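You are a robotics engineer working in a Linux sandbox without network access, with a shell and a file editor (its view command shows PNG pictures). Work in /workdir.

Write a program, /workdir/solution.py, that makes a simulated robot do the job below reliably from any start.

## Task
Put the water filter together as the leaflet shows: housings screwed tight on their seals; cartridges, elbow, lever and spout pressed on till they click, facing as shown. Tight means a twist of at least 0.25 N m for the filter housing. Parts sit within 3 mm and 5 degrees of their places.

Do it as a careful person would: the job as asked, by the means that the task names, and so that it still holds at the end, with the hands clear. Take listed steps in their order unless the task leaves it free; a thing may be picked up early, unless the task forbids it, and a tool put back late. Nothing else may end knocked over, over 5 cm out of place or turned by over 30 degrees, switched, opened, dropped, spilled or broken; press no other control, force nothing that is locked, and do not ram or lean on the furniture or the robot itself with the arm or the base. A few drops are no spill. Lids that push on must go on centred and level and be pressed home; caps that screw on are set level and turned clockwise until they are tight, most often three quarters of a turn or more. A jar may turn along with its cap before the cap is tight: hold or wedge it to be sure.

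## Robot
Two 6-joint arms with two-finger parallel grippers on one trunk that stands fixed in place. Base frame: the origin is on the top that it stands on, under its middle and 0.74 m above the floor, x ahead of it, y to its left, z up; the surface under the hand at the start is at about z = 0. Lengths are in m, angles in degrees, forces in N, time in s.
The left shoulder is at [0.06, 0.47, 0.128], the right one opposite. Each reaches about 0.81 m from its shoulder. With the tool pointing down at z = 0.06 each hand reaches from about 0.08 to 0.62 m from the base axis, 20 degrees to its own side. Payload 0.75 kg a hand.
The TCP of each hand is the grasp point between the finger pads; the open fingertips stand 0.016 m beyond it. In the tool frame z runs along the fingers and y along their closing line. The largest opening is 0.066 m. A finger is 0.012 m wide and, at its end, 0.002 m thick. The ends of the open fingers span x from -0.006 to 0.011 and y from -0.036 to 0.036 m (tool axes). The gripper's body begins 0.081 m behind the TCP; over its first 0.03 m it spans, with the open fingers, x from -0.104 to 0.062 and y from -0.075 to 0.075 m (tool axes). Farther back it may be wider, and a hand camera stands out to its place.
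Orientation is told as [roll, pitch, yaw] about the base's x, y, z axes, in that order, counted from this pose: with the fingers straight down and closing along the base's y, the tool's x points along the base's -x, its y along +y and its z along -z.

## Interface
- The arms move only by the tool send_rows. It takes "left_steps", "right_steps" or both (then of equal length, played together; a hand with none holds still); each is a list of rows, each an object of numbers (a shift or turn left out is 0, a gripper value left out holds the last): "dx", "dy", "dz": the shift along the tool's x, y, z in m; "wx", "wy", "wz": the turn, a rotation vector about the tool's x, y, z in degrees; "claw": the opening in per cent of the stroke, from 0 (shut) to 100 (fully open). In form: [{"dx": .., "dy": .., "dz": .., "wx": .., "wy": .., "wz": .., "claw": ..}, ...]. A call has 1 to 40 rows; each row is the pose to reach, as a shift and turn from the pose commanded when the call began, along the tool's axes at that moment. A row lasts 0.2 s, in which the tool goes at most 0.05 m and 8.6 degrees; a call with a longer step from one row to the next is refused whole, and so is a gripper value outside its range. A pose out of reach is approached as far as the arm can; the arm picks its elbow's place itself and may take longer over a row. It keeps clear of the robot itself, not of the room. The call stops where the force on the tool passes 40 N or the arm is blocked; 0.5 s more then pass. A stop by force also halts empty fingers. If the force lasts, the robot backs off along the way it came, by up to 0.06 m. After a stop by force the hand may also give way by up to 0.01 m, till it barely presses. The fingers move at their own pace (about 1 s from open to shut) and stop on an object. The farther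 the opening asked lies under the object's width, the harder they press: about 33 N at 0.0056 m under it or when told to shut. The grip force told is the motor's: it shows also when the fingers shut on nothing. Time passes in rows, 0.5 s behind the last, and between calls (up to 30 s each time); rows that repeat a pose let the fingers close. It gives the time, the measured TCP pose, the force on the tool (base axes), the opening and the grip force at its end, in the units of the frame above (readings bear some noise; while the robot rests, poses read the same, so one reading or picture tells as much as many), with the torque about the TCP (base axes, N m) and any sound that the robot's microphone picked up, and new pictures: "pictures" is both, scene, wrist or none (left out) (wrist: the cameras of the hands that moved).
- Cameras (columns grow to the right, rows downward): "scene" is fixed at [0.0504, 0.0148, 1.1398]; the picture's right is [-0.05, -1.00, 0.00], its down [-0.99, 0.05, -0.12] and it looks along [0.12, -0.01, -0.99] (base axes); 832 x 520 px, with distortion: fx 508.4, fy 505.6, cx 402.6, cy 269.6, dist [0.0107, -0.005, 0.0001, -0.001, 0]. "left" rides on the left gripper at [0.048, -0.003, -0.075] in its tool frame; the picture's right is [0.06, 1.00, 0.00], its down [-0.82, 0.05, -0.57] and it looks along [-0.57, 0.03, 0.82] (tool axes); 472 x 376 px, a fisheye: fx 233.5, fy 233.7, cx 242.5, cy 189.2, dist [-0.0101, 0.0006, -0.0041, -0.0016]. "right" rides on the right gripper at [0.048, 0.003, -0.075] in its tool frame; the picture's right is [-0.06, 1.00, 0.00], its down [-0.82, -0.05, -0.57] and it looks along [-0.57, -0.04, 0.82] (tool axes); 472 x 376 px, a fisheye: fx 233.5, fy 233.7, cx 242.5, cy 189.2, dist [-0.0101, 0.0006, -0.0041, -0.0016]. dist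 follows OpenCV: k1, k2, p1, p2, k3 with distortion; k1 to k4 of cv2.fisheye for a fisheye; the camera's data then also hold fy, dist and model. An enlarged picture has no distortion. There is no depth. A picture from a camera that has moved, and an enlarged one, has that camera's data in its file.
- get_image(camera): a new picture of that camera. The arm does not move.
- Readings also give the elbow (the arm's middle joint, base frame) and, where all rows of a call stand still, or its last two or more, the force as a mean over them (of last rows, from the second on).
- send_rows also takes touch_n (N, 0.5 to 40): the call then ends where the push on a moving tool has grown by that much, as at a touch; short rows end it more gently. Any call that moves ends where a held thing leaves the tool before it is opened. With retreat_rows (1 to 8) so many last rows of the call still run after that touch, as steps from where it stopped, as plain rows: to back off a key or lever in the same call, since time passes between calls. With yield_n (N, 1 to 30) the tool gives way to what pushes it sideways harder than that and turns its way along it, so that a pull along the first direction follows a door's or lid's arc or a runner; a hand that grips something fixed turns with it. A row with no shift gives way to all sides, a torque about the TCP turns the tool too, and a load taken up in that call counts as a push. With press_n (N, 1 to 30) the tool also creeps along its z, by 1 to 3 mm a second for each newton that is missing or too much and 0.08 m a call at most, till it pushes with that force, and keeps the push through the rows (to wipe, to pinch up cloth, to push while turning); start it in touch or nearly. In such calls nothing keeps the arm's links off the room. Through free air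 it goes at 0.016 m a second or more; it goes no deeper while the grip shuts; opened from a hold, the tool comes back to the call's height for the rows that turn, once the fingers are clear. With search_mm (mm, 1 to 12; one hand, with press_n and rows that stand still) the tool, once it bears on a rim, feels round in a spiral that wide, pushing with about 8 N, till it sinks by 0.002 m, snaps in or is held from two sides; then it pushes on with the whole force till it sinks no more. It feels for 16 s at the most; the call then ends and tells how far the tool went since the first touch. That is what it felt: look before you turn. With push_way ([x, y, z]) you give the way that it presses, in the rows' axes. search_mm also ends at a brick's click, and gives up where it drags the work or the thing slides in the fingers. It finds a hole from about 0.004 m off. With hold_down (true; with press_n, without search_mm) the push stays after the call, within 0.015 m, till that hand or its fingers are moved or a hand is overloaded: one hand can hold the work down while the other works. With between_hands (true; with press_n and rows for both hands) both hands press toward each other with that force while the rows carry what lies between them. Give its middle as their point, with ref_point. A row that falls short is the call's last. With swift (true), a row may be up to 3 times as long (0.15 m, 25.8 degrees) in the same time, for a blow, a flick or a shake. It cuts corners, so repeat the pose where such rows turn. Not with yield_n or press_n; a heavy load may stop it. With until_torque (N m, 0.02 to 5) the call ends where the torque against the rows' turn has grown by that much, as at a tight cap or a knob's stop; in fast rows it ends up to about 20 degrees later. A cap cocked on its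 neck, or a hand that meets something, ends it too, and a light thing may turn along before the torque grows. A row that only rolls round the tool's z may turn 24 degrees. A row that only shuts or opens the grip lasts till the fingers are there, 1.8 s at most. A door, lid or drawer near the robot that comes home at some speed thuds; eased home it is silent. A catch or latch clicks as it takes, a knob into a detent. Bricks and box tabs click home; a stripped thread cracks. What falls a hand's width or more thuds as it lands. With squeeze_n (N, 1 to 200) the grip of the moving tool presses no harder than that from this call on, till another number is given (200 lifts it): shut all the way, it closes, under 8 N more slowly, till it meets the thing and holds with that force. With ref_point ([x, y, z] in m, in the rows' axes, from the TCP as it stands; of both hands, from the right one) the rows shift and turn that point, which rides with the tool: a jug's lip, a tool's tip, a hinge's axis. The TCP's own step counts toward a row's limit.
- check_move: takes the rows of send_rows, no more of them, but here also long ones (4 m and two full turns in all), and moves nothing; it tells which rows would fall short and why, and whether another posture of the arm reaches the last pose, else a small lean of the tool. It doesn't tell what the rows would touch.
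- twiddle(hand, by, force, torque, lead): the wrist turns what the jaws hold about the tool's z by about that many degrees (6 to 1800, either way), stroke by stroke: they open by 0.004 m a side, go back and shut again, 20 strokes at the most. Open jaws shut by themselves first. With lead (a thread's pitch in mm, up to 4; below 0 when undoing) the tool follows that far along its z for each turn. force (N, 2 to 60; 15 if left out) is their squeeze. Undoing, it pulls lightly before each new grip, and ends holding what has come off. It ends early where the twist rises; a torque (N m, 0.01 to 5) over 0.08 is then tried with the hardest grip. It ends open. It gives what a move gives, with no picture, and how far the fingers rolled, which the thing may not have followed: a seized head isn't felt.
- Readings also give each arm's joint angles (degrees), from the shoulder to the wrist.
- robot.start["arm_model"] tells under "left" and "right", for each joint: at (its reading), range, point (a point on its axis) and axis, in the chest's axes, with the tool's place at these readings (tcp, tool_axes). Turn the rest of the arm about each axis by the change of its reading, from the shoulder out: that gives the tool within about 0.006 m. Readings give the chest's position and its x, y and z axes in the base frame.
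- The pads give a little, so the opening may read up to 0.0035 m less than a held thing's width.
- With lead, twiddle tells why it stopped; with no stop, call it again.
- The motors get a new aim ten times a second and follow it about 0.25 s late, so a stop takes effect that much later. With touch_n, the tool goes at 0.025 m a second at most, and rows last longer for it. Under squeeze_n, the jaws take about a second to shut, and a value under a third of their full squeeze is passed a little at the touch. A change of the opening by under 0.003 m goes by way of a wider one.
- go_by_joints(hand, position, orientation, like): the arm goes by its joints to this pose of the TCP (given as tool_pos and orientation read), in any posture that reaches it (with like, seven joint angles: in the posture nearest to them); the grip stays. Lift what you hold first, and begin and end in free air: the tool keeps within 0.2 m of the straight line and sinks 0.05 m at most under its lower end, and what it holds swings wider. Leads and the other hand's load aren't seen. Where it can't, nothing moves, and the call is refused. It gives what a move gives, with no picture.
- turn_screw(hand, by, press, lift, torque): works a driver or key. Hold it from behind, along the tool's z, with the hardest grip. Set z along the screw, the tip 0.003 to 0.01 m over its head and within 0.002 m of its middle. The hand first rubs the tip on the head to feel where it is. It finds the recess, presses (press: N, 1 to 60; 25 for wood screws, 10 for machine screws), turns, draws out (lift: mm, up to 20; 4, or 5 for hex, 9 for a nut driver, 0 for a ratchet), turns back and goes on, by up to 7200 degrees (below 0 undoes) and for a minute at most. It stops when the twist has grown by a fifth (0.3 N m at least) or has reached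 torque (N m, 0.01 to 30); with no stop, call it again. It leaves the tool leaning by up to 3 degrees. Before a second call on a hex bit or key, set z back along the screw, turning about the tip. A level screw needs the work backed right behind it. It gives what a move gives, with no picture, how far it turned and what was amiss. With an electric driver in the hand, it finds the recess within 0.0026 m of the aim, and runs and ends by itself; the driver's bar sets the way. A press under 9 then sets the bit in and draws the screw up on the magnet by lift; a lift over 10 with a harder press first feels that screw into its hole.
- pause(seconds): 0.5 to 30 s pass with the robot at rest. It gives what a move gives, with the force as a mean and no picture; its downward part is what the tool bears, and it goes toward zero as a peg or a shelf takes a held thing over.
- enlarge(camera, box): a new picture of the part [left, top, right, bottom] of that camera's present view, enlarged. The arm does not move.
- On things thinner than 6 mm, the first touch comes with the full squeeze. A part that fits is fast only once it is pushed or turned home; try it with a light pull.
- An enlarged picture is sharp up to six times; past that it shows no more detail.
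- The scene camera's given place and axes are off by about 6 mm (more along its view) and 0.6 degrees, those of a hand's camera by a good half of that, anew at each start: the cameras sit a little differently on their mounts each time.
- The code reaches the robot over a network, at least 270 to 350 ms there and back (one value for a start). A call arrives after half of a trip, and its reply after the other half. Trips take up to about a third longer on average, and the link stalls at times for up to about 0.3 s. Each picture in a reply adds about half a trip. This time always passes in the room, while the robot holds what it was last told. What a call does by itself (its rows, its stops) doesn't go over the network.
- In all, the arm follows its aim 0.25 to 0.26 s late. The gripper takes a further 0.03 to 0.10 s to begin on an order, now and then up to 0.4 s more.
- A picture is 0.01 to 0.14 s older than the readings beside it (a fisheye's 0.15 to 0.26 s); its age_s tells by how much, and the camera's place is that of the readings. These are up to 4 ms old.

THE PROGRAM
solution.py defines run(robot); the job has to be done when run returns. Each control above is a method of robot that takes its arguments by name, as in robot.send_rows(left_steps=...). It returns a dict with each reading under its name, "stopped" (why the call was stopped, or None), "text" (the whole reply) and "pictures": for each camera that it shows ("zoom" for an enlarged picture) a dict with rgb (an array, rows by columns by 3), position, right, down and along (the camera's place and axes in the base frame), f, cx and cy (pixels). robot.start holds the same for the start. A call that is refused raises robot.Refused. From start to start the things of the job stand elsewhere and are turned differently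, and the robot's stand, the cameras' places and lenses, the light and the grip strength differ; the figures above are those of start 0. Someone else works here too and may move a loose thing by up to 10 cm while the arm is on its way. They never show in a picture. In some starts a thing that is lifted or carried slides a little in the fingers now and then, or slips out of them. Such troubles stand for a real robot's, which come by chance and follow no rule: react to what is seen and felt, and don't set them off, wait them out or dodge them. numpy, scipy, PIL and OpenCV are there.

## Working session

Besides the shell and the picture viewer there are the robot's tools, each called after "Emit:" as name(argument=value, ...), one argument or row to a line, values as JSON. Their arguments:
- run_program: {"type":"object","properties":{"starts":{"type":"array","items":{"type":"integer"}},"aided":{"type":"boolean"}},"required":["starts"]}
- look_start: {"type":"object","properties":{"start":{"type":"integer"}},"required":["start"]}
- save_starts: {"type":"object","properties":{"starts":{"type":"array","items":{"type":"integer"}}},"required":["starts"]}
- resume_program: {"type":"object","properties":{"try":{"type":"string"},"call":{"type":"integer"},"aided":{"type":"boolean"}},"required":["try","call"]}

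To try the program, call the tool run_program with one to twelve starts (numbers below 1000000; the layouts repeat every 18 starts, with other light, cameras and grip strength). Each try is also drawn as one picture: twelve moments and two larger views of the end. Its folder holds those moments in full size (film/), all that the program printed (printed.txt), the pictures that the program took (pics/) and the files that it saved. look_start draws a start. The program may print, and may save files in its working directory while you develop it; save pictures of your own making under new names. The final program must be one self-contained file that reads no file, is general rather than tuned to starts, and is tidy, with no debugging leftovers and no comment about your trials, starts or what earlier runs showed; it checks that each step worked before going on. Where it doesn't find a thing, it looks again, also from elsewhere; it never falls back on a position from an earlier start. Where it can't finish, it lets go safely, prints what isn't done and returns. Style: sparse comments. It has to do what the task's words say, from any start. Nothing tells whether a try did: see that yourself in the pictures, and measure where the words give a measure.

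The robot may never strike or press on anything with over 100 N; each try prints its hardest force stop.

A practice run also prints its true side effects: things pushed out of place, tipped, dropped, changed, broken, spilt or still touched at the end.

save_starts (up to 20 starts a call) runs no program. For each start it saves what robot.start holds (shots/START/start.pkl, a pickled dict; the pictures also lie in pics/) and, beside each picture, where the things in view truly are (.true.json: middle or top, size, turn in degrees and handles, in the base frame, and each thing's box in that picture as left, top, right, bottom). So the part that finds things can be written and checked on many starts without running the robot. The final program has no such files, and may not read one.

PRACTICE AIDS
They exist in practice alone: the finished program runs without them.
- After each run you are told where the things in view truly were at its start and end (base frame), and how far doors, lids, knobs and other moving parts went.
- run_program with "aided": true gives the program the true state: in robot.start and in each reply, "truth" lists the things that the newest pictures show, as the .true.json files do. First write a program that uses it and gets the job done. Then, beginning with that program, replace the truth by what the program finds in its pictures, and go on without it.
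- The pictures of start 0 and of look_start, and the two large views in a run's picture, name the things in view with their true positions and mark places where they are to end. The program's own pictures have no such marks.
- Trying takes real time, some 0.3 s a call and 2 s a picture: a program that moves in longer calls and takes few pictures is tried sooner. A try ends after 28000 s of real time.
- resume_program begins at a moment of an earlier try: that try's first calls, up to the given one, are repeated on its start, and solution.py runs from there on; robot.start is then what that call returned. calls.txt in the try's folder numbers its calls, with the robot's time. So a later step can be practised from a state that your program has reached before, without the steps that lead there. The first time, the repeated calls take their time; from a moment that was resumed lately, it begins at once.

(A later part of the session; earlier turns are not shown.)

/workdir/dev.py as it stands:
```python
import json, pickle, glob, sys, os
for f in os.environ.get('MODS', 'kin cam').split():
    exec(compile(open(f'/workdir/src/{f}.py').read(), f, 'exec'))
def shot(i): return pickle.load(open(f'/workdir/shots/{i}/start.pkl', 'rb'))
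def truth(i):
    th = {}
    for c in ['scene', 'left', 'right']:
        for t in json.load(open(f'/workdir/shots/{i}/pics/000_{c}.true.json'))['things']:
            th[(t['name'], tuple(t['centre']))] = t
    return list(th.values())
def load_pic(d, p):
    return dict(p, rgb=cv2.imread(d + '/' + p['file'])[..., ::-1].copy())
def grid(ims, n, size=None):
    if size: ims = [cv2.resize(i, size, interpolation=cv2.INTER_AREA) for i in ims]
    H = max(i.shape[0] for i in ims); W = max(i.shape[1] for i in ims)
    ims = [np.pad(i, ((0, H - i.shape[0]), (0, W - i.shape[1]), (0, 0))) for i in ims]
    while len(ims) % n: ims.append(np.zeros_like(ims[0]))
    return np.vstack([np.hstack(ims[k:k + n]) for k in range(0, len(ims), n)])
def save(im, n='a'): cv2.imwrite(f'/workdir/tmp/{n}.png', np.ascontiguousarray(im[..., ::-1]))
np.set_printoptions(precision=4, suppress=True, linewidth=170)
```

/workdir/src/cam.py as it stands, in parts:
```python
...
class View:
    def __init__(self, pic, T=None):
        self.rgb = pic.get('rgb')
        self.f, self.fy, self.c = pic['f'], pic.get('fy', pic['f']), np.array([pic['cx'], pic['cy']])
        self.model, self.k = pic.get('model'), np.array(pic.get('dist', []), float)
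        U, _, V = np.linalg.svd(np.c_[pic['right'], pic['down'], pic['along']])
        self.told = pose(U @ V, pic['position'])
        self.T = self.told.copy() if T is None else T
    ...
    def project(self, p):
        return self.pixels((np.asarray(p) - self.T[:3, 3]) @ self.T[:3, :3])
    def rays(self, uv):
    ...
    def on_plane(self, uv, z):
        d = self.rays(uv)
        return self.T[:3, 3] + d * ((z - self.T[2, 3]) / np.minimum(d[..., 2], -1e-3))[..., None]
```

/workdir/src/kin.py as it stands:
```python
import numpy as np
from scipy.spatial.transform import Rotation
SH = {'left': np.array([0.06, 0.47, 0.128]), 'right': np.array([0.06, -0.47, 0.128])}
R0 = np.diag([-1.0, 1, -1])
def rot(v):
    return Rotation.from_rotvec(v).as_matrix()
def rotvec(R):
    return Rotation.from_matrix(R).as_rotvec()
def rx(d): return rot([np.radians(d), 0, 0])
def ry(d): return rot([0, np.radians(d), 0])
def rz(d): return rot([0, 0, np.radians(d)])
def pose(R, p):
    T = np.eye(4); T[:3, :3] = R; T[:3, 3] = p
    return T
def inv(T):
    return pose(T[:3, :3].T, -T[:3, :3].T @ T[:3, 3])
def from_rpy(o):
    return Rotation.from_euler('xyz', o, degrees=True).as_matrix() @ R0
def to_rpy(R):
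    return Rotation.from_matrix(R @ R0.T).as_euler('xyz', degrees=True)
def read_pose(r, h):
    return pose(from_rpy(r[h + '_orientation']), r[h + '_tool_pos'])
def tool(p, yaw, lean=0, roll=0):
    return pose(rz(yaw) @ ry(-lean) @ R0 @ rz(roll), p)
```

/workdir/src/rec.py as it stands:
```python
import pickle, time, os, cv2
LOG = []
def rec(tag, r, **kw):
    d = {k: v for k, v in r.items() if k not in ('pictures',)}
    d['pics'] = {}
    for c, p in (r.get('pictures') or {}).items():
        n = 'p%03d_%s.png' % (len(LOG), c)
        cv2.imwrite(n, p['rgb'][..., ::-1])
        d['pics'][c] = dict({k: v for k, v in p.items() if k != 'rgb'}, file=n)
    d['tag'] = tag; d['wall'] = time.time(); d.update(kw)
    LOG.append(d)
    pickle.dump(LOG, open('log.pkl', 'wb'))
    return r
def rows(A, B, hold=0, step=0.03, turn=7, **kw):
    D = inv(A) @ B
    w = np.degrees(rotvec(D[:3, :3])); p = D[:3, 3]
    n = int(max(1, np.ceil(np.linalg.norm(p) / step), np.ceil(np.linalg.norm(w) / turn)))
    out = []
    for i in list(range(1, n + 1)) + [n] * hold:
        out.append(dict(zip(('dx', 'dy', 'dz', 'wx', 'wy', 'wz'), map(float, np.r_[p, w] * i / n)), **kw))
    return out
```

View /workdir/tmp/a.png

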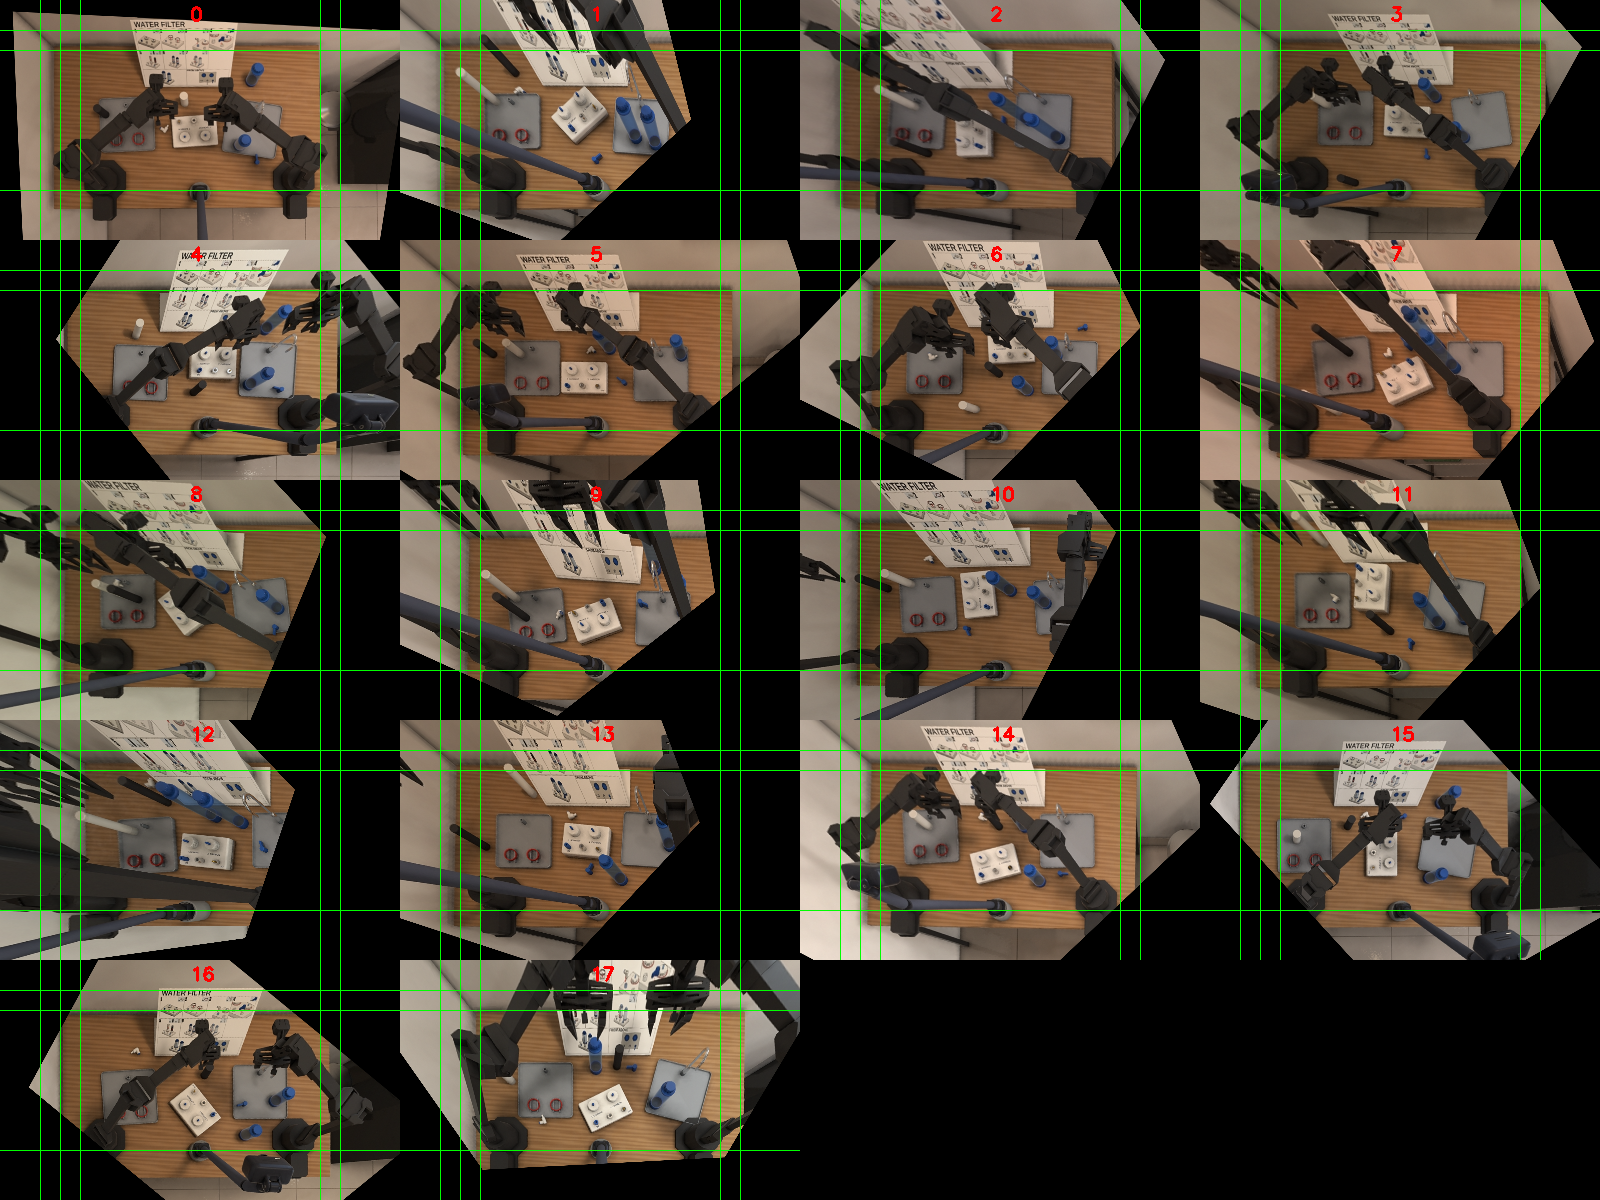

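```bash
cd /workdir; cat > src/exp2.py <<'EOF'
def run(robot):
    rec('start', robot.start)
    for h, sg in (('left', 1), ('right', -1)):
        P = tool([0.27, sg * 0.44, 0.38], -sg * 5, 20)
        r = rec('park', robot.go_by_joints(hand=h, position=list(P[:3, 3]), orientation=list(to_rpy(P[:3, :3]))), cmd=P, hand=h)
    r = rec('scene', robot.get_image(camera='scene'))
    v = View(r['pictures']['scene'])
    for t in r['truth']:
        c = np.array(t['centre'])
        u = v.project(c); m = 0.55 * np.linalg.norm(t['size']) * v.f / np.linalg.norm(c - v.T[:3, 3])
        try:
            rec('zoom', robot.enlarge(camera='scene', box=[max(0, u[0] - m), max(0, u[1] - m * .8), min(831, u[0] + m), min(519, u[1] + m * .8)]), thing=t)
        except robot.Refused as e:
            print(e)
EOF
cat src/kin.py src/cam.py src/rec.py src/exp2.py > solution.py
```

```text
(no output)
```

Emit:
run_program(
  starts=[12,9,17],
  aided=true,
)

```text
start 12: the program ran to its end; ended at 12 s after 15 calls; force stops 0; side effects: none; picture: runs/006_start12/film.png
truly, at the start (base frame, m): water filter foot middle [0.283, -0.063, 0.03], turned -96.0 degrees; filter seal middle [0.243, 0.302, 0.015], turned 93.0 degrees; filter seal middle [0.249, 0.192, 0.015], turned 93.0 degrees; inlet elbow middle [0.63, 0.236, 0.008], turned -80.0 degrees; flow lever middle [0.311, -0.326, 0.016], turned 108.0 degrees; sediment cartridge middle [0.394, 0.323, 0.054], turned -136.0 degrees; carbon cartridge middle [0.539, 0.161, 0.05], turned 94.0 degrees; filter housing middle [0.467, -0.08, 0.072], turned 13.0 degrees; filter housing middle [0.435, -0.213, 0.072], turned -168.0 degrees; filter spout middle [0.41, -0.405, 0.088], turned -90.0 degrees; grey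 cartridge tray middle [0.321, 0.251, 0.01], turned -87.0 degrees; filter leaflet middle [0.617, -0.143, 0.133], turned -91.0 degrees; grey housing tray middle [0.345, -0.405, 0.01], turned -90.0 degrees
truly, at the end (base frame, m): water filter foot middle [0.283, -0.063, 0.03], turned -96.0 degrees; filter seal middle [0.243, 0.302, 0.015], turned 93.0 degrees; filter seal middle [0.249, 0.192, 0.015], turned 93.0 degrees; inlet elbow middle [0.63, 0.236, 0.008], turned -80.0 degrees; flow lever middle [0.311, -0.326, 0.016], turned 108.0 degrees; sediment cartridge middle [0.394, 0.323, 0.054], turned -136.0 degrees; carbon cartridge middle [0.539, 0.161, 0.05], turned 94.0 degrees; filter housing middle [0.467, -0.08, 0.072], turned 13.0 degrees; filter housing middle [0.435, -0.213, 0.072], turned -168.0 degrees; filter spout middle [0.41, -0.405, 0.088], turned -90.0 degrees; grey housing tray middle [0.345, -0.405, 0.01], turned -90.0 degrees; grey cartridge tray middle [0.321, 0.251, 0.01], turned -87.0 degrees

start 9: the program ran to its end; ended at 11 s after 15 calls; force stops 0; side effects: none; picture: runs/006_start9/film.png
truly, at the start (base frame, m): water filter foot middle [0.244, 0.02, 0.03], turned 110.0 degrees; filter seal middle [0.194, 0.366, 0.015], turned 96.0 degrees; filter seal middle [0.206, 0.257, 0.015], turned 96.0 degrees; inlet elbow middle [0.279, 0.199, 0.016], turned 60.0 degrees; flow lever middle [0.332, -0.212, 0.016], turned -25.0 degrees; sediment cartridge middle [0.37, 0.426, 0.054], turned 176.0 degrees; carbon cartridge middle [0.274, 0.378, 0.054], turned -177.0 degrees; filter housing middle [0.52, -0.268, 0.072], turned 177.0 degrees; filter housing middle [0.301, -0.406, 0.076], turned 45.0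 degrees; filter spout middle [0.333, -0.309, 0.088], turned -91.0 degrees; filter leaflet middle [0.558, 0.011, 0.133], turned -94.0 degrees; grey cartridge tray middle [0.275, 0.319, 0.01], turned -84.0 degrees; grey housing tray middle [0.268, -0.308, 0.01], turned -91.0 degrees
truly, at the end (base frame, m): water filter foot middle [0.244, 0.02, 0.03], turned 110.0 degrees; filter seal middle [0.194, 0.366, 0.015], turned 96.0 degrees; filter seal middle [0.206, 0.257, 0.015], turned 96.0 degrees; inlet elbow middle [0.279, 0.199, 0.016], turned 60.0 degrees; flow lever middle [0.332, -0.212, 0.016], turned -25.0 degrees; sediment cartridge middle [0.37, 0.426, 0.054], turned 176.0 degrees; carbon cartridge middle [0.274, 0.378, 0.054], turned -177.0 degrees; filter housing middle [0.52, -0.268, 0.072], turned 177.0 degrees; filter housing middle [0.301, -0.406, 0.076], turned 45.0 degrees; filter spout middle [0.333, -0.309, 0.088], turned -91.0 degrees; grey cartridge tray middle [0.275, 0.319, 0.01], turned -84.0 degrees; grey housing tray middle [0.268, -0.308, 0.01], turned -91.0 degrees

start 17: the program ran to its end; ended at 10 s after 15 calls; force stops 0; side effects: none; picture: runs/006_start17/film.png
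truly, at the start (base frame, m): water filter foot middle [0.199, -0.02, 0.03], turned -64.0 degrees; filter seal middle [0.22, 0.33, 0.015], turned 90.0 degrees; filter seal middle [0.22, 0.22, 0.015], turned 90.0 degrees; inlet elbow middle [0.148, 0.291, 0.012], turned -75.0 degrees; flow lever middle [0.403, -0.147, 0.012], turned -180.0 degrees; sediment cartridge middle [0.344, 0.448, 0.05], turned -140.0 degrees; carbon cartridge middle [0.418, -0.076, 0.05], turned -8.0 degrees; filter housing middle [0.405, 0.027, 0.072], turned 157.0 degrees; filter housing middle [0.231, -0.267, 0.076], turned -153.0 degrees; filter spout middle [0.35, -0.393, 0.088], turned -105.0 degrees; filter leaflet middle [0.565, -0.031, 0.133], turned -90.0 degrees; grey housing tray middle [0.288, -0.376, 0.01], turned -105.0 degrees; grey cartridge tray middle [0.295, 0.275, 0.01], turned -90.0 degrees
truly, at the end (base frame, m): water filter foot middle [0.199, -0.02, 0.03], turned -64.0 degrees; filter seal middle [0.22, 0.33, 0.015], turned 90.0 degrees; filter seal middle [0.22, 0.22, 0.015], turned 90.0 degrees; inlet elbow middle [0.148, 0.291, 0.012], turned -75.0 degrees; flow lever middle [0.403, -0.147, 0.012], turned -180.0 degrees; sediment cartridge middle [0.344, 0.448, 0.05], turned -140.0 degrees; carbon cartridge middle [0.418, -0.076, 0.05], turned -8.0 degrees; filter housing middle [0.405, 0.027, 0.072], turned 157.0 degrees; filter housing middle [0.231, -0.267, 0.076], turned -153.0 degrees; filter spout middle [0.35, -0.393, 0.088], turned -105.0 degrees; grey housing tray middle [0.288, -0.376, 0.01], turned -105.0 degrees; grey cartridge tray middle [0.295, 0.275, 0.01], turned -90.0 degrees
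```

```bash
cd /workdir; python3 -c "
from dev import *
ims=[]
for n in ['foot','elbow','lever','spout']:
  for s in (12,9,17):
    d=glob.glob(f'runs/006_start{s}')[0]
    L=pickle.load(open(d+'/log.pkl','rb'))
    l=[l for l in L if l['tag']=='zoom' and n in l['thing']['name']][0]
    ims.append(load_pic(d,l['pics']['zoom'])['rgb'][:,100:732])
save(grid(ims,3,(500,410)))
"
```

```text
(no output)
```

View /workdir/tmp/a.png

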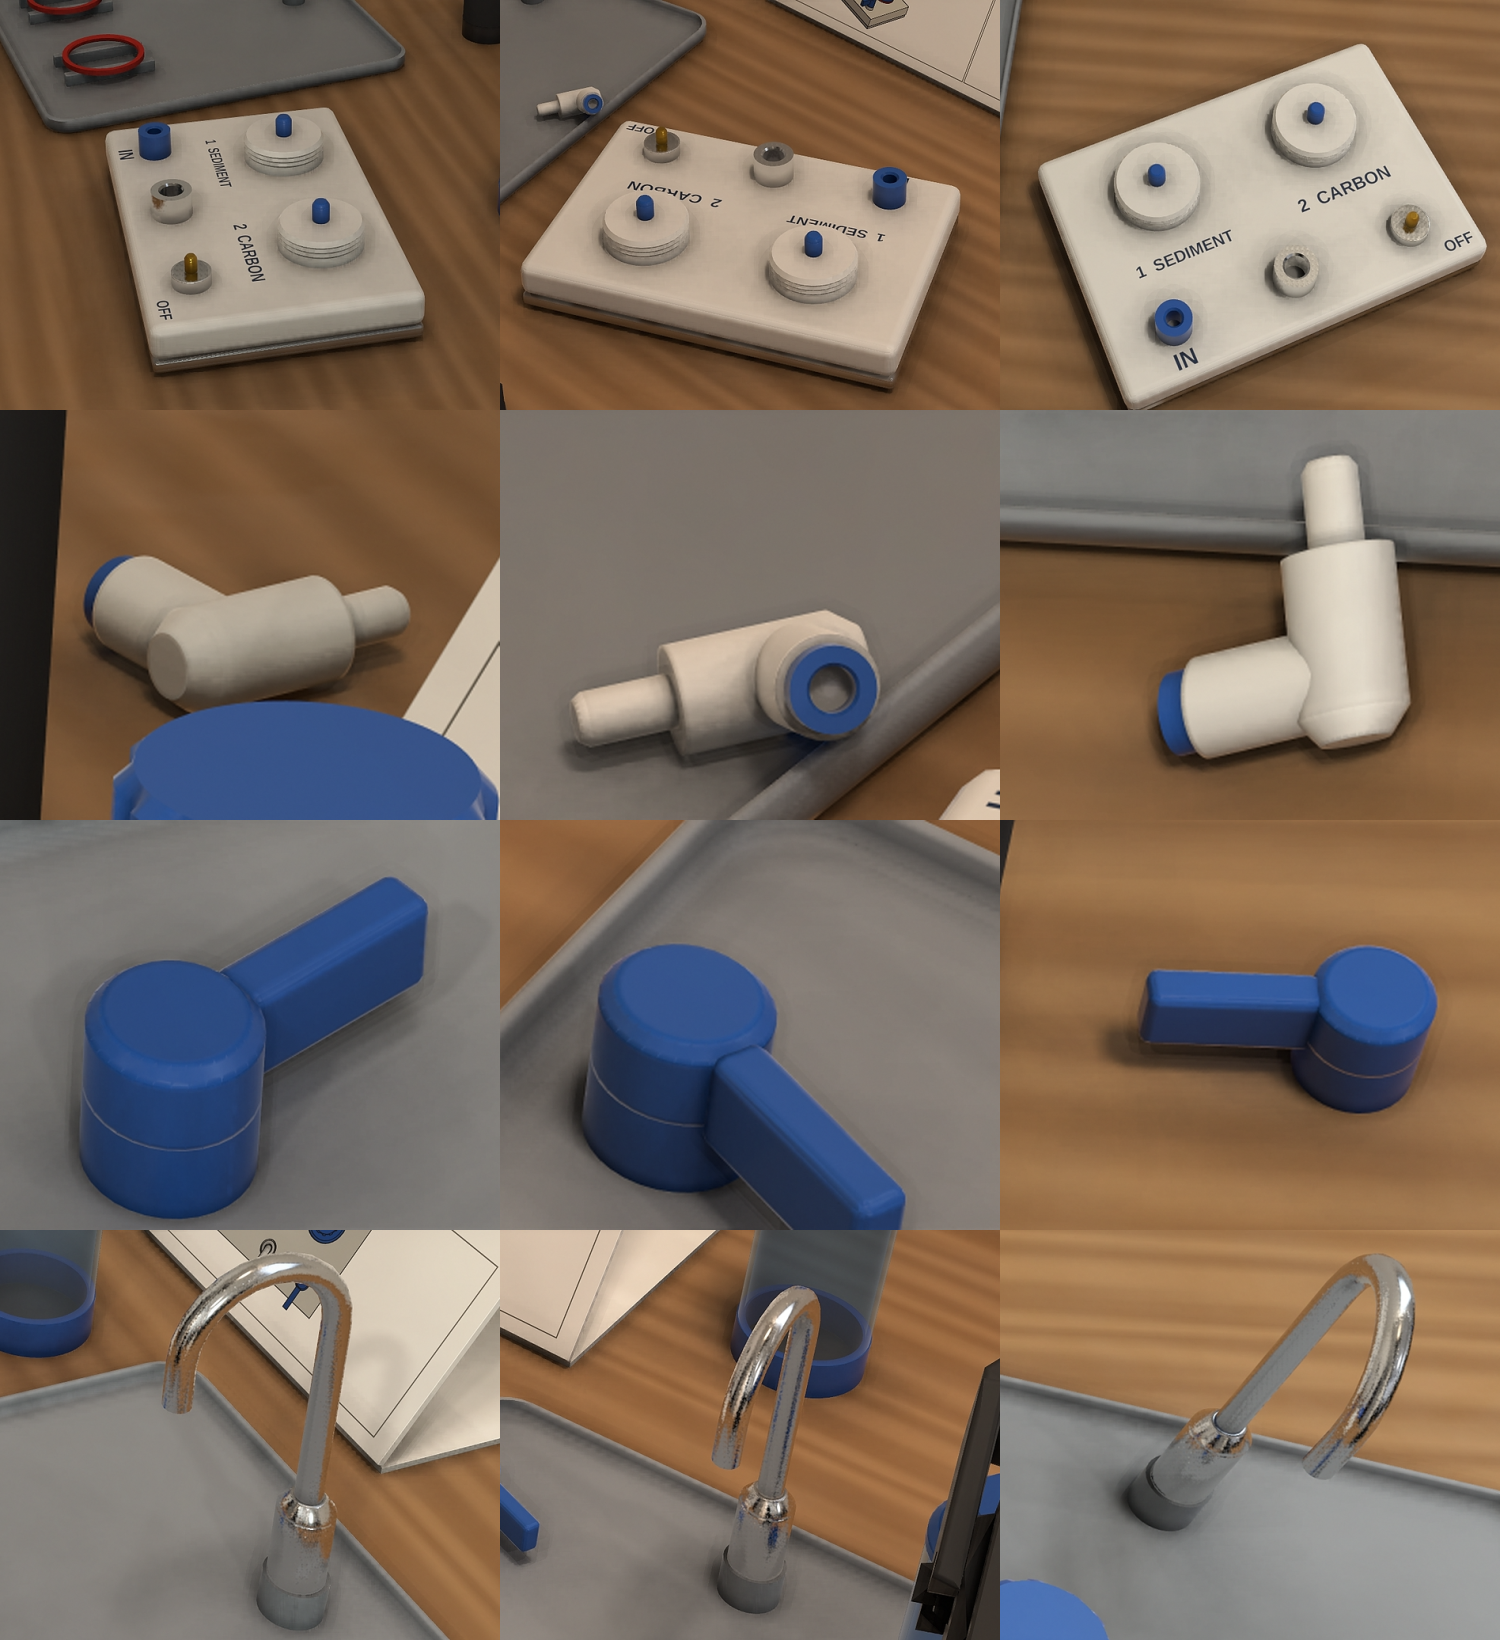

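```bash
cd /workdir; cat > src/solid.py <<'EOF'
from scipy.spatial import ConvexHull


class Solid:
    """A convex piece of a model; corners in mm."""

    def __init__(self, corners, colour):
        p = np.asarray(corners, float) / 1000
        hull = ConvexHull(p)
        eq, self.colour = hull.equations, colour
        face, k = np.divmod(np.arange(3 * len(eq)), 3)
        other = hull.neighbors.ravel()
        keep = (face < other) & (np.sum(eq[face, :3] * eq[other, :3], 1) < 1 - 1e-7)
        face, other, k = face[keep], other[keep], k[keep]
        self.a, self.b = p[hull.simplices[face, (k + 1) % 3]], p[hull.simplices[face, (k + 2) % 3]]
        self.sides = eq[face], eq[other]
        self.planes = eq[np.unique(np.round(eq, 6) + 0.0, axis=0, return_index=True)[1]]
        self.corners = p[hull.vertices]
        self.middle = (p.min(0) + p.max(0)) / 2
        self.radius = np.linalg.norm(p - self.middle, axis=1).max()

    def hit(self, eye, rays):
        depth = np.full(len(rays), np.inf)
        to = self.middle - eye
        near = np.flatnonzero(to @ to - (rays @ to) ** 2 < self.radius ** 2)
        if len(near):
            slope = rays[near] @ self.planes[:, :3].T
            t = -(self.planes[:, :3] @ eye + self.planes[:, 3]) / (slope + 1e-15)
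            enter, leave = np.where(slope < 0, t, 0).max(1), np.where(slope < 0, np.inf, t).min(1)
            depth[near] = np.where((enter < leave) & (enter > 0), enter, np.inf)
        return depth

    def outline(self, eye, step):
        """Points, tangents and outward directions of the silhouette."""
        A, B = self.sides
        fa, fb = A[:, :3] @ eye + A[:, 3] > 0, B[:, :3] @ eye + B[:, 3] > 0
        a, b = self.a[fa != fb], self.b[fa != fb]
        length = np.linalg.norm(b - a, axis=1)
        ends = np.cumsum(length)
        if not len(ends):
            return np.zeros((3, 0, 3))
        s = np.arange(0.5 * step, ends[-1], step)
        i = np.searchsorted(ends, s)
        along = (b - a)[i] / length[i, None]
        p = b[i] - along * (ends[i] - s)[:, None]
        out = unit(np.cross(along, p - eye))
        return p, along, out * np.sign(np.sum(out * (p - self.middle), 1))[:, None]


def unit(v):
    return v / (np.linalg.norm(v, axis=-1, keepdims=True) + 1e-12)


def apply(T, p):
    return np.asarray(p) @ T[:3, :3].T + T[:3, 3]


def turned(profile, colour, at=(0, 0, 0), R=np.eye(3)):
    """A solid of revolution from (radius, height) pairs."""
    a = np.arange(28) * 2 * np.pi / 28
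    p = np.vstack([np.c_[1.004 * r * np.cos(a), 1.004 * r * np.sin(a), h + 0 * a] for r, h in profile])
    return Solid(p @ R.T + at, colour)


def block(lo, hi, colour, fillet=0.0):
    signs = np.array([(i, j, k) for i in (-1, 1) for j in (-1, 1) for k in (-1, 1)])
    lo, hi = np.array(lo, float), np.array(hi, float)
    core = (lo + hi) / 2 + signs * ((hi - lo) / 2 - fillet)
    fan = unit(np.array([(i, j, k) for i in range(3) for j in range(3) for k in range(3) if max(i, j, k) == 2], float))
    return Solid(np.vstack([c + fillet * fan * s for c, s in zip(core, signs)]), colour)


def swept(sections, colour):
    return [Solid(np.vstack(pair), colour) for pair in zip(sections[:-1], sections[1:])]


def cast(scene, eye, rays):
    """Depth and number of the first solid met by each ray; scene: [(solids, pose)]."""
    depth, first, n = np.full(len(rays), np.inf), np.full(len(rays), -1), 0
    for solids, T in scene:
        e, r = (eye - T[:3, 3]) @ T[:3, :3], rays @ T[:3, :3]
        for s in solids:
            d = s.hit(e, r)
            first[d < depth] = n
            depth = np.minimum(d, depth)
            n += 1
    return depth, first
EOF
cat > src/fit.py <<'EOF'
TINT = {'white': (0, 0), 'grey': (-0.05, 0.05), 'black': (0, 0), 'blue': (-0.75, 0.7), 'red': (1.35, 0.1),
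        'wood': (0.33, -0.48), 'brass': (0.25, -1.1)}


def tones(rgb):
    """Log brightness and two log colour ratios of balanced colours."""
    l = np.log(rgb + 10.0)
    return (l[..., 0] + l[..., 1] + l[..., 2]) / 3, l[..., 0] - l[..., 1], l[..., 2] - l[..., 1]


def ramp(x, lo, hi):
    return np.clip((x - lo) / (hi - lo), 0, 1)


def looks(colour, rgb):
    """How well balanced colours fit a material, 0 to 1."""
    y, a, b = tones(rgb)
    if colour == 'blue':
        return ramp(b - a, 0.4, 0.8)
    if colour == 'red':
        return ramp(a + 0.5 * b, 0.35, 0.7) * ramp(a, 0.3, 0.6)
    if colour == 'wood':
        return ramp(a - b, 0.35, 0.55) * ramp(a + 0.5 * b, 0.45, 0.25) * ramp(b, -0.1, -0.25)
    if colour == 'brass':
        return ramp(b, -0.3, -0.6)
    plain = ramp(np.abs(a - b), 0.55, 0.3)
    if colour == 'white':
        return plain * ramp(y, 4.1, 4.7)
    if colour == 'black':
        return plain * ramp(y, 4.45, 4.1)
    if colour == 'grey':
        return plain * ramp(y, 3.7, 4.2)
    return np.ones_like(y)


def contour(view, solids, T, others=(), spacing=3.0):
    """The visible outline of a model: points, their pixels and normals, and the colours on both sides."""
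    eye = view.T[:3, 3]
    e = apply(inv(T), eye)
    found = []
    for n, s in enumerate(solids):
        if s.colour:
            p, along, out = s.outline(e, max(0.0008, spacing * max(np.linalg.norm(s.middle - e), s.radius) / view.f))
            found.append(np.c_[apply(T, p), along @ T[:3, :3].T, out @ T[:3, :3].T, np.full(len(p), n)])
    found = np.vstack(found)
    uv = view.project(found[:, :3])
    keep = view.shows(uv) & ((found[:, :3] - eye) @ view.T[:3, 2] > 0.01)
    found, uv = found[keep], uv[keep]
    p, along, out, own = found[:, :3], found[:, 3:6], found[:, 6:9], found[:, 9].astype(int)
    far = np.linalg.norm(p - eye, axis=1)
    side = out * np.maximum(0.0003, 1.2 * far / view.f)[:, None]
    scene = [(solids, T), *others]
    depth, first = cast(scene, eye, unit(np.vstack([p - side, p + side]) - eye))
    colours = np.array([s.colour or 'unknown' for model, _ in scene for s in model] + ['unknown'])
    n = len(p)
    inner, outer = colours[own], colours[first[n:]]
    clear = (inner != outer) & ((first[n:] < 0) | (depth[n:] > far - 0.002))
    keep = (first[:n] == own) & clear
    t = unit(view.project(p + along * 1e-4) - uv)
    normal = np.c_[-t[:, 1], t[:, 0]]
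    normal *= np.sign(np.sum(normal * (view.project(p + out * 1e-4) - uv), 1))[:, None]
    return p[keep], uv[keep], normal[keep], inner[keep], outer[keep]


def edges(view, uv, normal, inner, outer, reach):
    """The four likeliest places of each outline point along its normal, with their merits."""
    s = np.arange(-reach - 3, reach + 4)
    at = (uv[:, None] + normal[:, None] * s[:, None]).astype(np.float32)
    side = (normal[:, None, ::-1] * [0.8, -0.8]).astype(np.float32)
    line = sum(cv2.remap(view.image, at + d, None, cv2.INTER_LINEAR, borderMode=cv2.BORDER_REPLICATE) for d in (side, -side)) / 2
    within, beyond = (line[:, :-4] + line[:, 1:-3]) / 2, (line[:, 3:-1] + line[:, 4:]) / 2
    dy, da, db = (q - p for p, q in zip(tones(within), tones(beyond)))
    merit = np.sqrt(dy ** 2 + 2 * da ** 2 + 2 * db ** 2)
    merit = merit ** 2 / (merit ** 2 + 0.2 ** 2)
    for c in set(inner):
        i = inner == c
        like = looks(c, line[i])
        merit[i] *= 0.03 + np.maximum(like[:, :-4], like[:, 1:-3])
        if c in ('blue', 'red', 'black'):
            merit[i] *= 1 - 0.9 * like[:, 4:]
        elif c == 'white':
            merit[i] *= 1 - 0.8 * like[:, 4:] * ramp(dy[i], -0.2, 0)
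    merit[outer == 'white'] *= 0.1 + looks('white', line[outer == 'white', 4:])
    slope = np.linalg.norm(line[:, 3:-1] - line[:, 1:-3], axis=2)
    a, b, c = slope[:, :-2], slope[:, 1:-1], slope[:, 2:]
    merit = merit[:, 1:-1] * ((b >= a) & (b > c)) * view.shows(at[:, 3:-3])
    place = s[3:-3] + 0.5 * (a - c) / np.minimum(a - 2 * b + c, -1e-6)
    best = np.argsort(-merit, 1)[:, :4]
    return np.take_along_axis(place, best, 1) * (np.take_along_axis(merit, best, 1) > 0), np.take_along_axis(merit, best, 1)


def nudged(T, x, about):
    R = rot(x[3:])
    return pose(R @ T[:3, :3], about + x[:3] + R @ (T[:3, 3] - about))


def gap(T, base, about):
    """The shift and turn (about a point of the base pose) that lead from base to T."""
    return np.r_[apply(T @ inv(base), about) - about, rotvec(T[:3, :3] @ base[:3, :3].T)]


def spread(shift, turn):
    """Information matrix from standard deviations in m and degrees."""
    return np.diag(1 / np.r_[np.broadcast_to(shift, 3), np.radians(np.broadcast_to(turn, 3))] ** 2)


def settle(J, place, merit, prior, pull, reach):
    """Robust solution of the linearised edge fit, narrowing from reach to a pixel."""
    x, worth = np.zeros(J.shape[1]), min(1.0, 60 / len(J)) / 0.5 ** 2
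    for sigma in np.geomspace(reach / 2, max(0.6, reach / 8), 9):
        miss = place - (J @ x)[:, None]
        w = merit * np.exp(-0.5 * (miss / sigma) ** 2)
        w /= w.sum(1, keepdims=True) + 0.12
        H = (J * w.sum(1)[:, None]).T @ J * worth / max(1.0, sigma / 1.5) ** 2
        x = np.linalg.solve(H + prior, J.T @ (w * place).sum(1) * worth / max(1.0, sigma / 1.5) ** 2 + pull)
    miss = place - (J @ x)[:, None]
    return x, H, np.minimum(1, 1.5 * merit * np.exp(-0.5 * (miss / 1.2) ** 2)).max(1)


class Fit:
    """A model's pose refined on the edges of some views, near a prior."""

    def __init__(self, views, solids, T, prior, others=(), reaches=(12, 6, 3), mean=None, spacing=3.0):
        mean = T if mean is None else mean
        corners = np.vstack([s.corners for s in solids])
        middle = (corners.min(0) + corners.max(0)) / 2
        self.score, self.count, self.info = 0.0, 0, np.zeros((6, 6))
        for reach in reaches:
            about, rows = apply(T, middle), []
            for view in views:
                p, uv, normal, inner, outer = contour(view, solids, T, [*others, *view.blockers], spacing)
                if len(p) > 3:
                    G = np.stack([np.sum((view.project(p + d) - uv) * normal, 1) for d in np.eye(3) * 1e-5], 1) * 1e5
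                    rows.append((np.c_[G, np.cross(p - about, G)], *edges(view, uv, normal, inner, outer, reach)))
            if not rows:
                self.score, self.count = 0.0, 0
                break
            J, place, merit = (np.vstack(r) for r in zip(*rows))
            x, self.info, support = settle(J, place, merit, prior, prior @ gap(mean, T, about), reach)
            T = nudged(T, x, about)
            self.score, self.count = support.mean(), len(support)
        self.T, self.about = T, apply(T, middle)
EOF
python3 - <<'EOF'
s=open('/workdir/src/cam.py').read()
s=s.replace("def __init__(self, pic, T=None):\n        self.rgb = pic.get('rgb')","def __init__(self, pic, T=None, gain=1.0):\n        self.rgb = pic['rgb']\n        self.image = self.rgb.astype(np.float32) * np.float32(gain)\n        self.blockers = []")
s+='''    def shows(self, uv, margin=3):
        h, w = self.rgb.shape[:2]
        inside = (uv[..., 0] > margin) & (uv[..., 0] < w - 1 - margin) & (uv[..., 1] > margin) & (uv[..., 1] < h - 1 - margin)
        if self.model == 'fisheye':
            inside &= np.linalg.norm(uv - self.c, axis=-1) < 1.02 * self.f
        return inside
'''
open('/workdir/src/cam.py','w').write(s)
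EOF
sed -i "s/'kin cam'/'kin cam solid fit'/" dev.py
cat >> dev.py <<'EOF'
def overlay(view, items, scale=1, crop=None, col=(0, 255, 0)):
    im = cv2.resize(view.rgb, None, fx=scale, fy=scale, interpolation=cv2.INTER_CUBIC)
    allp = []
    for k, (solids, T) in enumerate(items):
        p, uv, n, a, b = contour(view, solids, T, [it for j, it in enumerate(items) if j != k] + view.blockers, 3)
        allp.append(uv)
        for u in uv:
            cv2.circle(im, tuple(np.round(((u + 0.5) * scale - 0.5) * 8).astype(int)), 5, col, -1, cv2.LINE_AA, 3)
    if crop is not None:
        uv = np.vstack(allp)
        if len(uv):
            lo = np.maximum(0, (uv.min(0) - crop) * scale).astype(int); hi = ((uv.max(0) + crop) * scale).astype(int)
            im = im[lo[1]:hi[1], lo[0]:hi[0]]
    return im
def fitto(im, w, h):
    s = min(w / im.shape[1], h / im.shape[0])
    return cv2.resize(im, None, fx=s, fy=s, interpolation=cv2.INTER_AREA if s < 1 else cv2.INTER_CUBIC)
EOF
python3 -c "
from dev import *
# colours of the materials, by camera and start
for i in range(0,18,2):
    d=shot(i); out=[]
    for c in ['scene','left','right']:
        im=d['pictures'][c]['rgb'].astype(np.float32); y,a,b=tones(im)
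        m=(a-b>0.55)&(a+0.5*b<0.35)&(y>4)
        plain=(a-b<0.45)&(a-b>-0.2)
        v=View(d['pictures'][c])
        w=(y>np.percentile(y[plain],97))&plain
        out.append(f'{c[0]} wood {np.median(im[m],0)} ab {np.median(a[m]):.2f} {np.median(b[m]):.2f} white {np.median(im[w],0)}')
    print(i,' | '.join(out))
d=pickle.load(open('runs/006_start17/log.pkl','rb'))
l=[l for l in d if l['tag']=='zoom' and 'foot' in l['thing']['name']][0]
v=View(load_pic('runs/006_start17',l['pics']['zoom']))
T=pose(rz(-64),[0.199,-0.02,0])
for n,(u,w),z in [('c1',(1038,168),.03),('c2',(1363,40),.03),('c3',(1490,262),.03),('pin1',(1157,171),.06),('pin2',(1317,108),.06),('in',(1173,317),.045),('sp',(1297,266),.045),('lev',(1413,215),.05)]:
    print(n,apply(inv(T),v.on_plane([100+(u-1000)*632/500,w*518/410],z))*1000)
"
```

```text
0 s wood [130.  85.  52.] ab 0.38 -0.43 white [220. 192. 168.] | l wood [152. 106.  67.] ab 0.33 -0.40 white [255. 240. 217.] | r wood [183. 131.  83.] ab 0.31 -0.41 white [255. 255. 242.]
2 s wood [119.  82.  54.] ab 0.32 -0.35 white [236. 249. 255.] | l wood [130.  91.  60.] ab 0.31 -0.37 white [229. 216. 200.] | r wood [144. 102.  68.] ab 0.31 -0.36 white [234. 220. 203.]
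4 s wood [134.  95.  61.] ab 0.31 -0.39 white [223. 212. 194.] | l wood [232. 157. 100.] ab 0.36 -0.41 white [nan nan nan] | r wood [217. 152.  99.] ab 0.33 -0.39 white [nan nan nan]
6 s wood [127.  87.  54.] ab 0.34 -0.41 white [213. 192. 172.] | l wood [149. 105.  68.] ab 0.32 -0.39 white [249. 238. 220.] | r wood [152. 109.  73.] ab 0.30 -0.35 white [240. 229. 218.]
8 s wood [116.  82.  49.] ab 0.31 -0.43 white [187. 181. 159.] | l wood [126.  88.  55.] ab 0.32 -0.42 white [228. 214. 188.] | r wood [152. 109.  69.] ab 0.31 -0.40 white [255. 243. 219.]
10 s wood [113.  78.  49.] ab 0.33 -0.40 white [186. 170. 155.] | l wood [131.  90.  57.] ab 0.34 -0.38 white [228. 212. 197.] | r wood [176. 126.  82.] ab 0.31 -0.38 white [211. 191. 174.]
12 s wood [114.  81.  51.] ab 0.31 -0.39 white [191. 179. 162.] | l wood [132.  93.  59.] ab 0.32 -0.39 white [235. 221. 200.] | r wood [159. 116.  78.] ab 0.28 -0.35 white [255. 255. 242.]
14 s wood [153. 106.  69.] ab 0.33 -0.38 white [255. 255. 255.] | l wood [154. 106.  71.] ab 0.33 -0.36 white [255. 241. 226.] | r wood [181.5 131.   88. ] ab 0.30 -0.36 white [nan nan nan]
16 s wood [123.  84.  51.] ab 0.34 -0.42 white [210. 190. 166.] | l wood [123.  86.  55.] ab 0.32 -0.39 white [217. 204. 184.] | r wood [147. 103.  65.] ab 0.31 -0.40 white [242. 226. 201.]
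c1 [-104.6857   69.9685   30.    ]
c2 [113.1158  73.8739  30.    ]
c3 [109.0775 -83.4377  30.    ]
pin1 [-46.0953  27.1531  60.    ]
pin2 [54.198  27.9141 60.    ]
in [-67.9183 -47.777   45.    ]
sp [  5.0719 -48.1909  45.    ]
lev [ 76.0863 -48.4973  50.    ]
numpy/_core/fromnumeric.py:3860: RuntimeWarning: Mean of empty slice.
  return _methods._mean(a, axis=axis, dtype=dtype,
numpy/_core/_methods.py:136: RuntimeWarning: invalid value encountered in divide
  ret = um.true_divide(
```

```bash
cd /workdir; python3 - <<'EOF'
s=open('/workdir/src/fit.py').read()
s=s[s.index('def tones'):]
s=s.replace("return ramp(a - b, 0.35, 0.55) * ramp(a + 0.5 * b, 0.45, 0.25) * ramp(b, -0.1, -0.25)","return ramp(a - b, 0.28, 0.42) * ramp(a + 0.5 * b, 0.4, 0.25) * ramp(b, -0.08, -0.18)")
s=s.replace("plain = ramp(np.abs(a - b), 0.55, 0.3)","plain = ramp(np.abs(a - b), 0.42, 0.24)")
s=s.replace("def contour(",'''def balance(rgb, before=None):
    """Gains that bring the table's wood to a standard colour."""
    pixels = rgb[::3, ::3].reshape(-1, 3).astype(float)
    y, a, b = tones(pixels)
    wood = pixels[(a - b > 0.5) & (a + 0.5 * b < 0.3) & (b < -0.2) & (b > -0.7) & (y > 3.9)]
    if len(wood) < 0.04 * len(pixels):
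        return np.array([0.95, 1.03, 1.13]) if before is None else before
    return np.array([128, 97, 70]) / np.median(wood, 0)


def contour(''')
open('/workdir/src/fit.py','w').write(s)
EOF
cat > shape.py <<'EOF'
from dev import *
from scipy.spatial import cKDTree
def zooms(name):
    out=[]
    for s in (12,9,17):
        d=f'runs/006_start{s}'; L=pickle.load(open(d+'/log.pkl','rb'))
        g=balance(load_pic(d,[l for l in L if l['tag']=='scene'][0]['pics']['scene'])['rgb'])
        for l in L:
            if l['tag']=='zoom' and name in l['thing']['name']:
                out.append((View(load_pic(d,l['pics']['zoom']),gain=g),l['thing'],s))
    return out
def shapefit(make,P,items,prior,iters=4,reach=8,sd=1.0):
    P=dict(P); keys=list(P); P0=dict(P)
    for it in range(iters):
        M=make(P); Ms=[make(dict(P,**{k:P[k]+0.2})) for k in keys]
        H=np.eye(len(keys))/sd**2; g=np.array([P0[k]-P[k] for k in keys])/sd**2
        for item in items:
            v,T=item[:2]
            f=Fit([v],M,T,prior,reaches=(reach,4)); T=item[1]=f.T
            p,uv,n,a,b=contour(v,M,T,spacing=4)
            pl,me=edges(v,uv,n,a,b,reach)
            w=me*np.exp(-0.5*(pl/(reach/3))**2); j=w.argmax(1); r=pl[np.arange(len(j)),j]; w=w.max(1)
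            G=np.stack([np.sum((v.project(p+d)-uv)*n,1) for d in np.eye(3)*1e-5],1)*1e5
            J=np.c_[G,np.cross(p-f.about,G)]
            def dist(m):
                _,u2,n2,_,_=contour(v,m,T,spacing=1.5)
                d,i=cKDTree(np.c_[u2,10*n2]).query(np.c_[uv,10*n])
                return np.where(d<5,np.sum((u2[i]-uv)*n2[i],1),np.nan)
            d0=dist(M); S=np.nan_to_num(np.stack([(dist(m)-d0)/0.2 for m in Ms],1))
            w=w*min(1,100/len(w))
            A=(J*w[:,None]).T@J+prior; B=(J*w[:,None]).T@S
            H+=(S*w[:,None]).T@S-B.T@np.linalg.solve(A,B); g+=S.T@(w*r)-B.T@np.linalg.solve(A,J.T@(w*r))
            item[2:]=[f.score]
        x=np.linalg.solve(H,g); e=np.sqrt(np.diag(np.linalg.inv(H)))
        for k,d in zip(keys,x): P[k]+=d
    print(' '.join(f'{k}={P[k]:.2f}({s:.2f})' for k,s in zip(keys,e)), 'scores',[round(i[2],2) for i in items])
    return P
EOF
cat > t1.py <<'EOF'
from shape import *
def foot(P):
    g=lambda *k:[P[i] for i in k]
    m=[block([-110,-75,P['lo']],[110,75,P['top']],'white',P['fil'])]
    for sx in (-1,1):
        m.append(turned([(P['nr'],P['top']),(P['nr'],P['nh'])],'white',(sx*P['nx'],P['ny'],0)))
        m.append(turned([(P['pr'],P['nh']),(P['pr'],60-P['pc']),(P['pr']-P['pc2'],60)],'blue',(sx*P['nx'],P['ny'],0)))
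    m.append(turned([(P['ir'],P['top']),(P['ir'],P['ih'])],'blue',(P['ix'],P['iy'],0)))
    m.append(turned([(11,P['top']),(11,45)],None,(0,P['iy'],0)))
    m.append(turned([(10,P['top']),(10,36)],None,(P['lx'],P['ly'],0)))
    m.append(turned([(P['lr'],36),(P['lr'],P['lh']-2),(P['lr']-1.2,P['lh'])],'brass',(P['lx'],P['ly'],0)))
    return m
P=dict(lo=10,top=30,fil=4,nr=23,nh=46,nx=50,ny=28,pr=4.5,pc=2.5,pc2=1.5,ir=9,ih=44,ix=-72,iy=-48,lx=72,ly=-48,lr=3,lh=49)
items=[]
for v,t,s in zooms('foot'):
    T=pose(rz(t['yaw']),[*t['centre'][:2],0])
    f=Fit([v],foot(P),T,spread(0.01,1),reaches=(60,30,12,6)); items.append([v,f.T])
P=shapefit(foot,P,items,spread(0.02,3),iters=5,reach=12,sd=3)
save(grid([fitto(overlay(v,[(foot(P),T)],2,15),800,600) for v,T,_ in items],2))
EOF
time python3 t1.py
```

```text
lo=11.06(0.48) top=32.72(0.48) fil=6.27(0.42) nr=23.00(3.00) nh=48.69(0.51) nx=49.97(0.14) ny=29.97(0.17) pr=4.87(0.12) pc=2.00(0.83) pc2=0.84(0.51) ir=9.68(0.13) ih=48.93(0.53) ix=-71.91(0.19) iy=-46.86(0.20) lx=71.90(0.26) ly=-46.99(0.19) lr=3.44(0.15) lh=50.48(0.67) scores [np.float64(0.99), np.float64(0.97), np.float64(0.93)]
real	0m4.505s
user	0m6.715s
sys	0m0.710s
```

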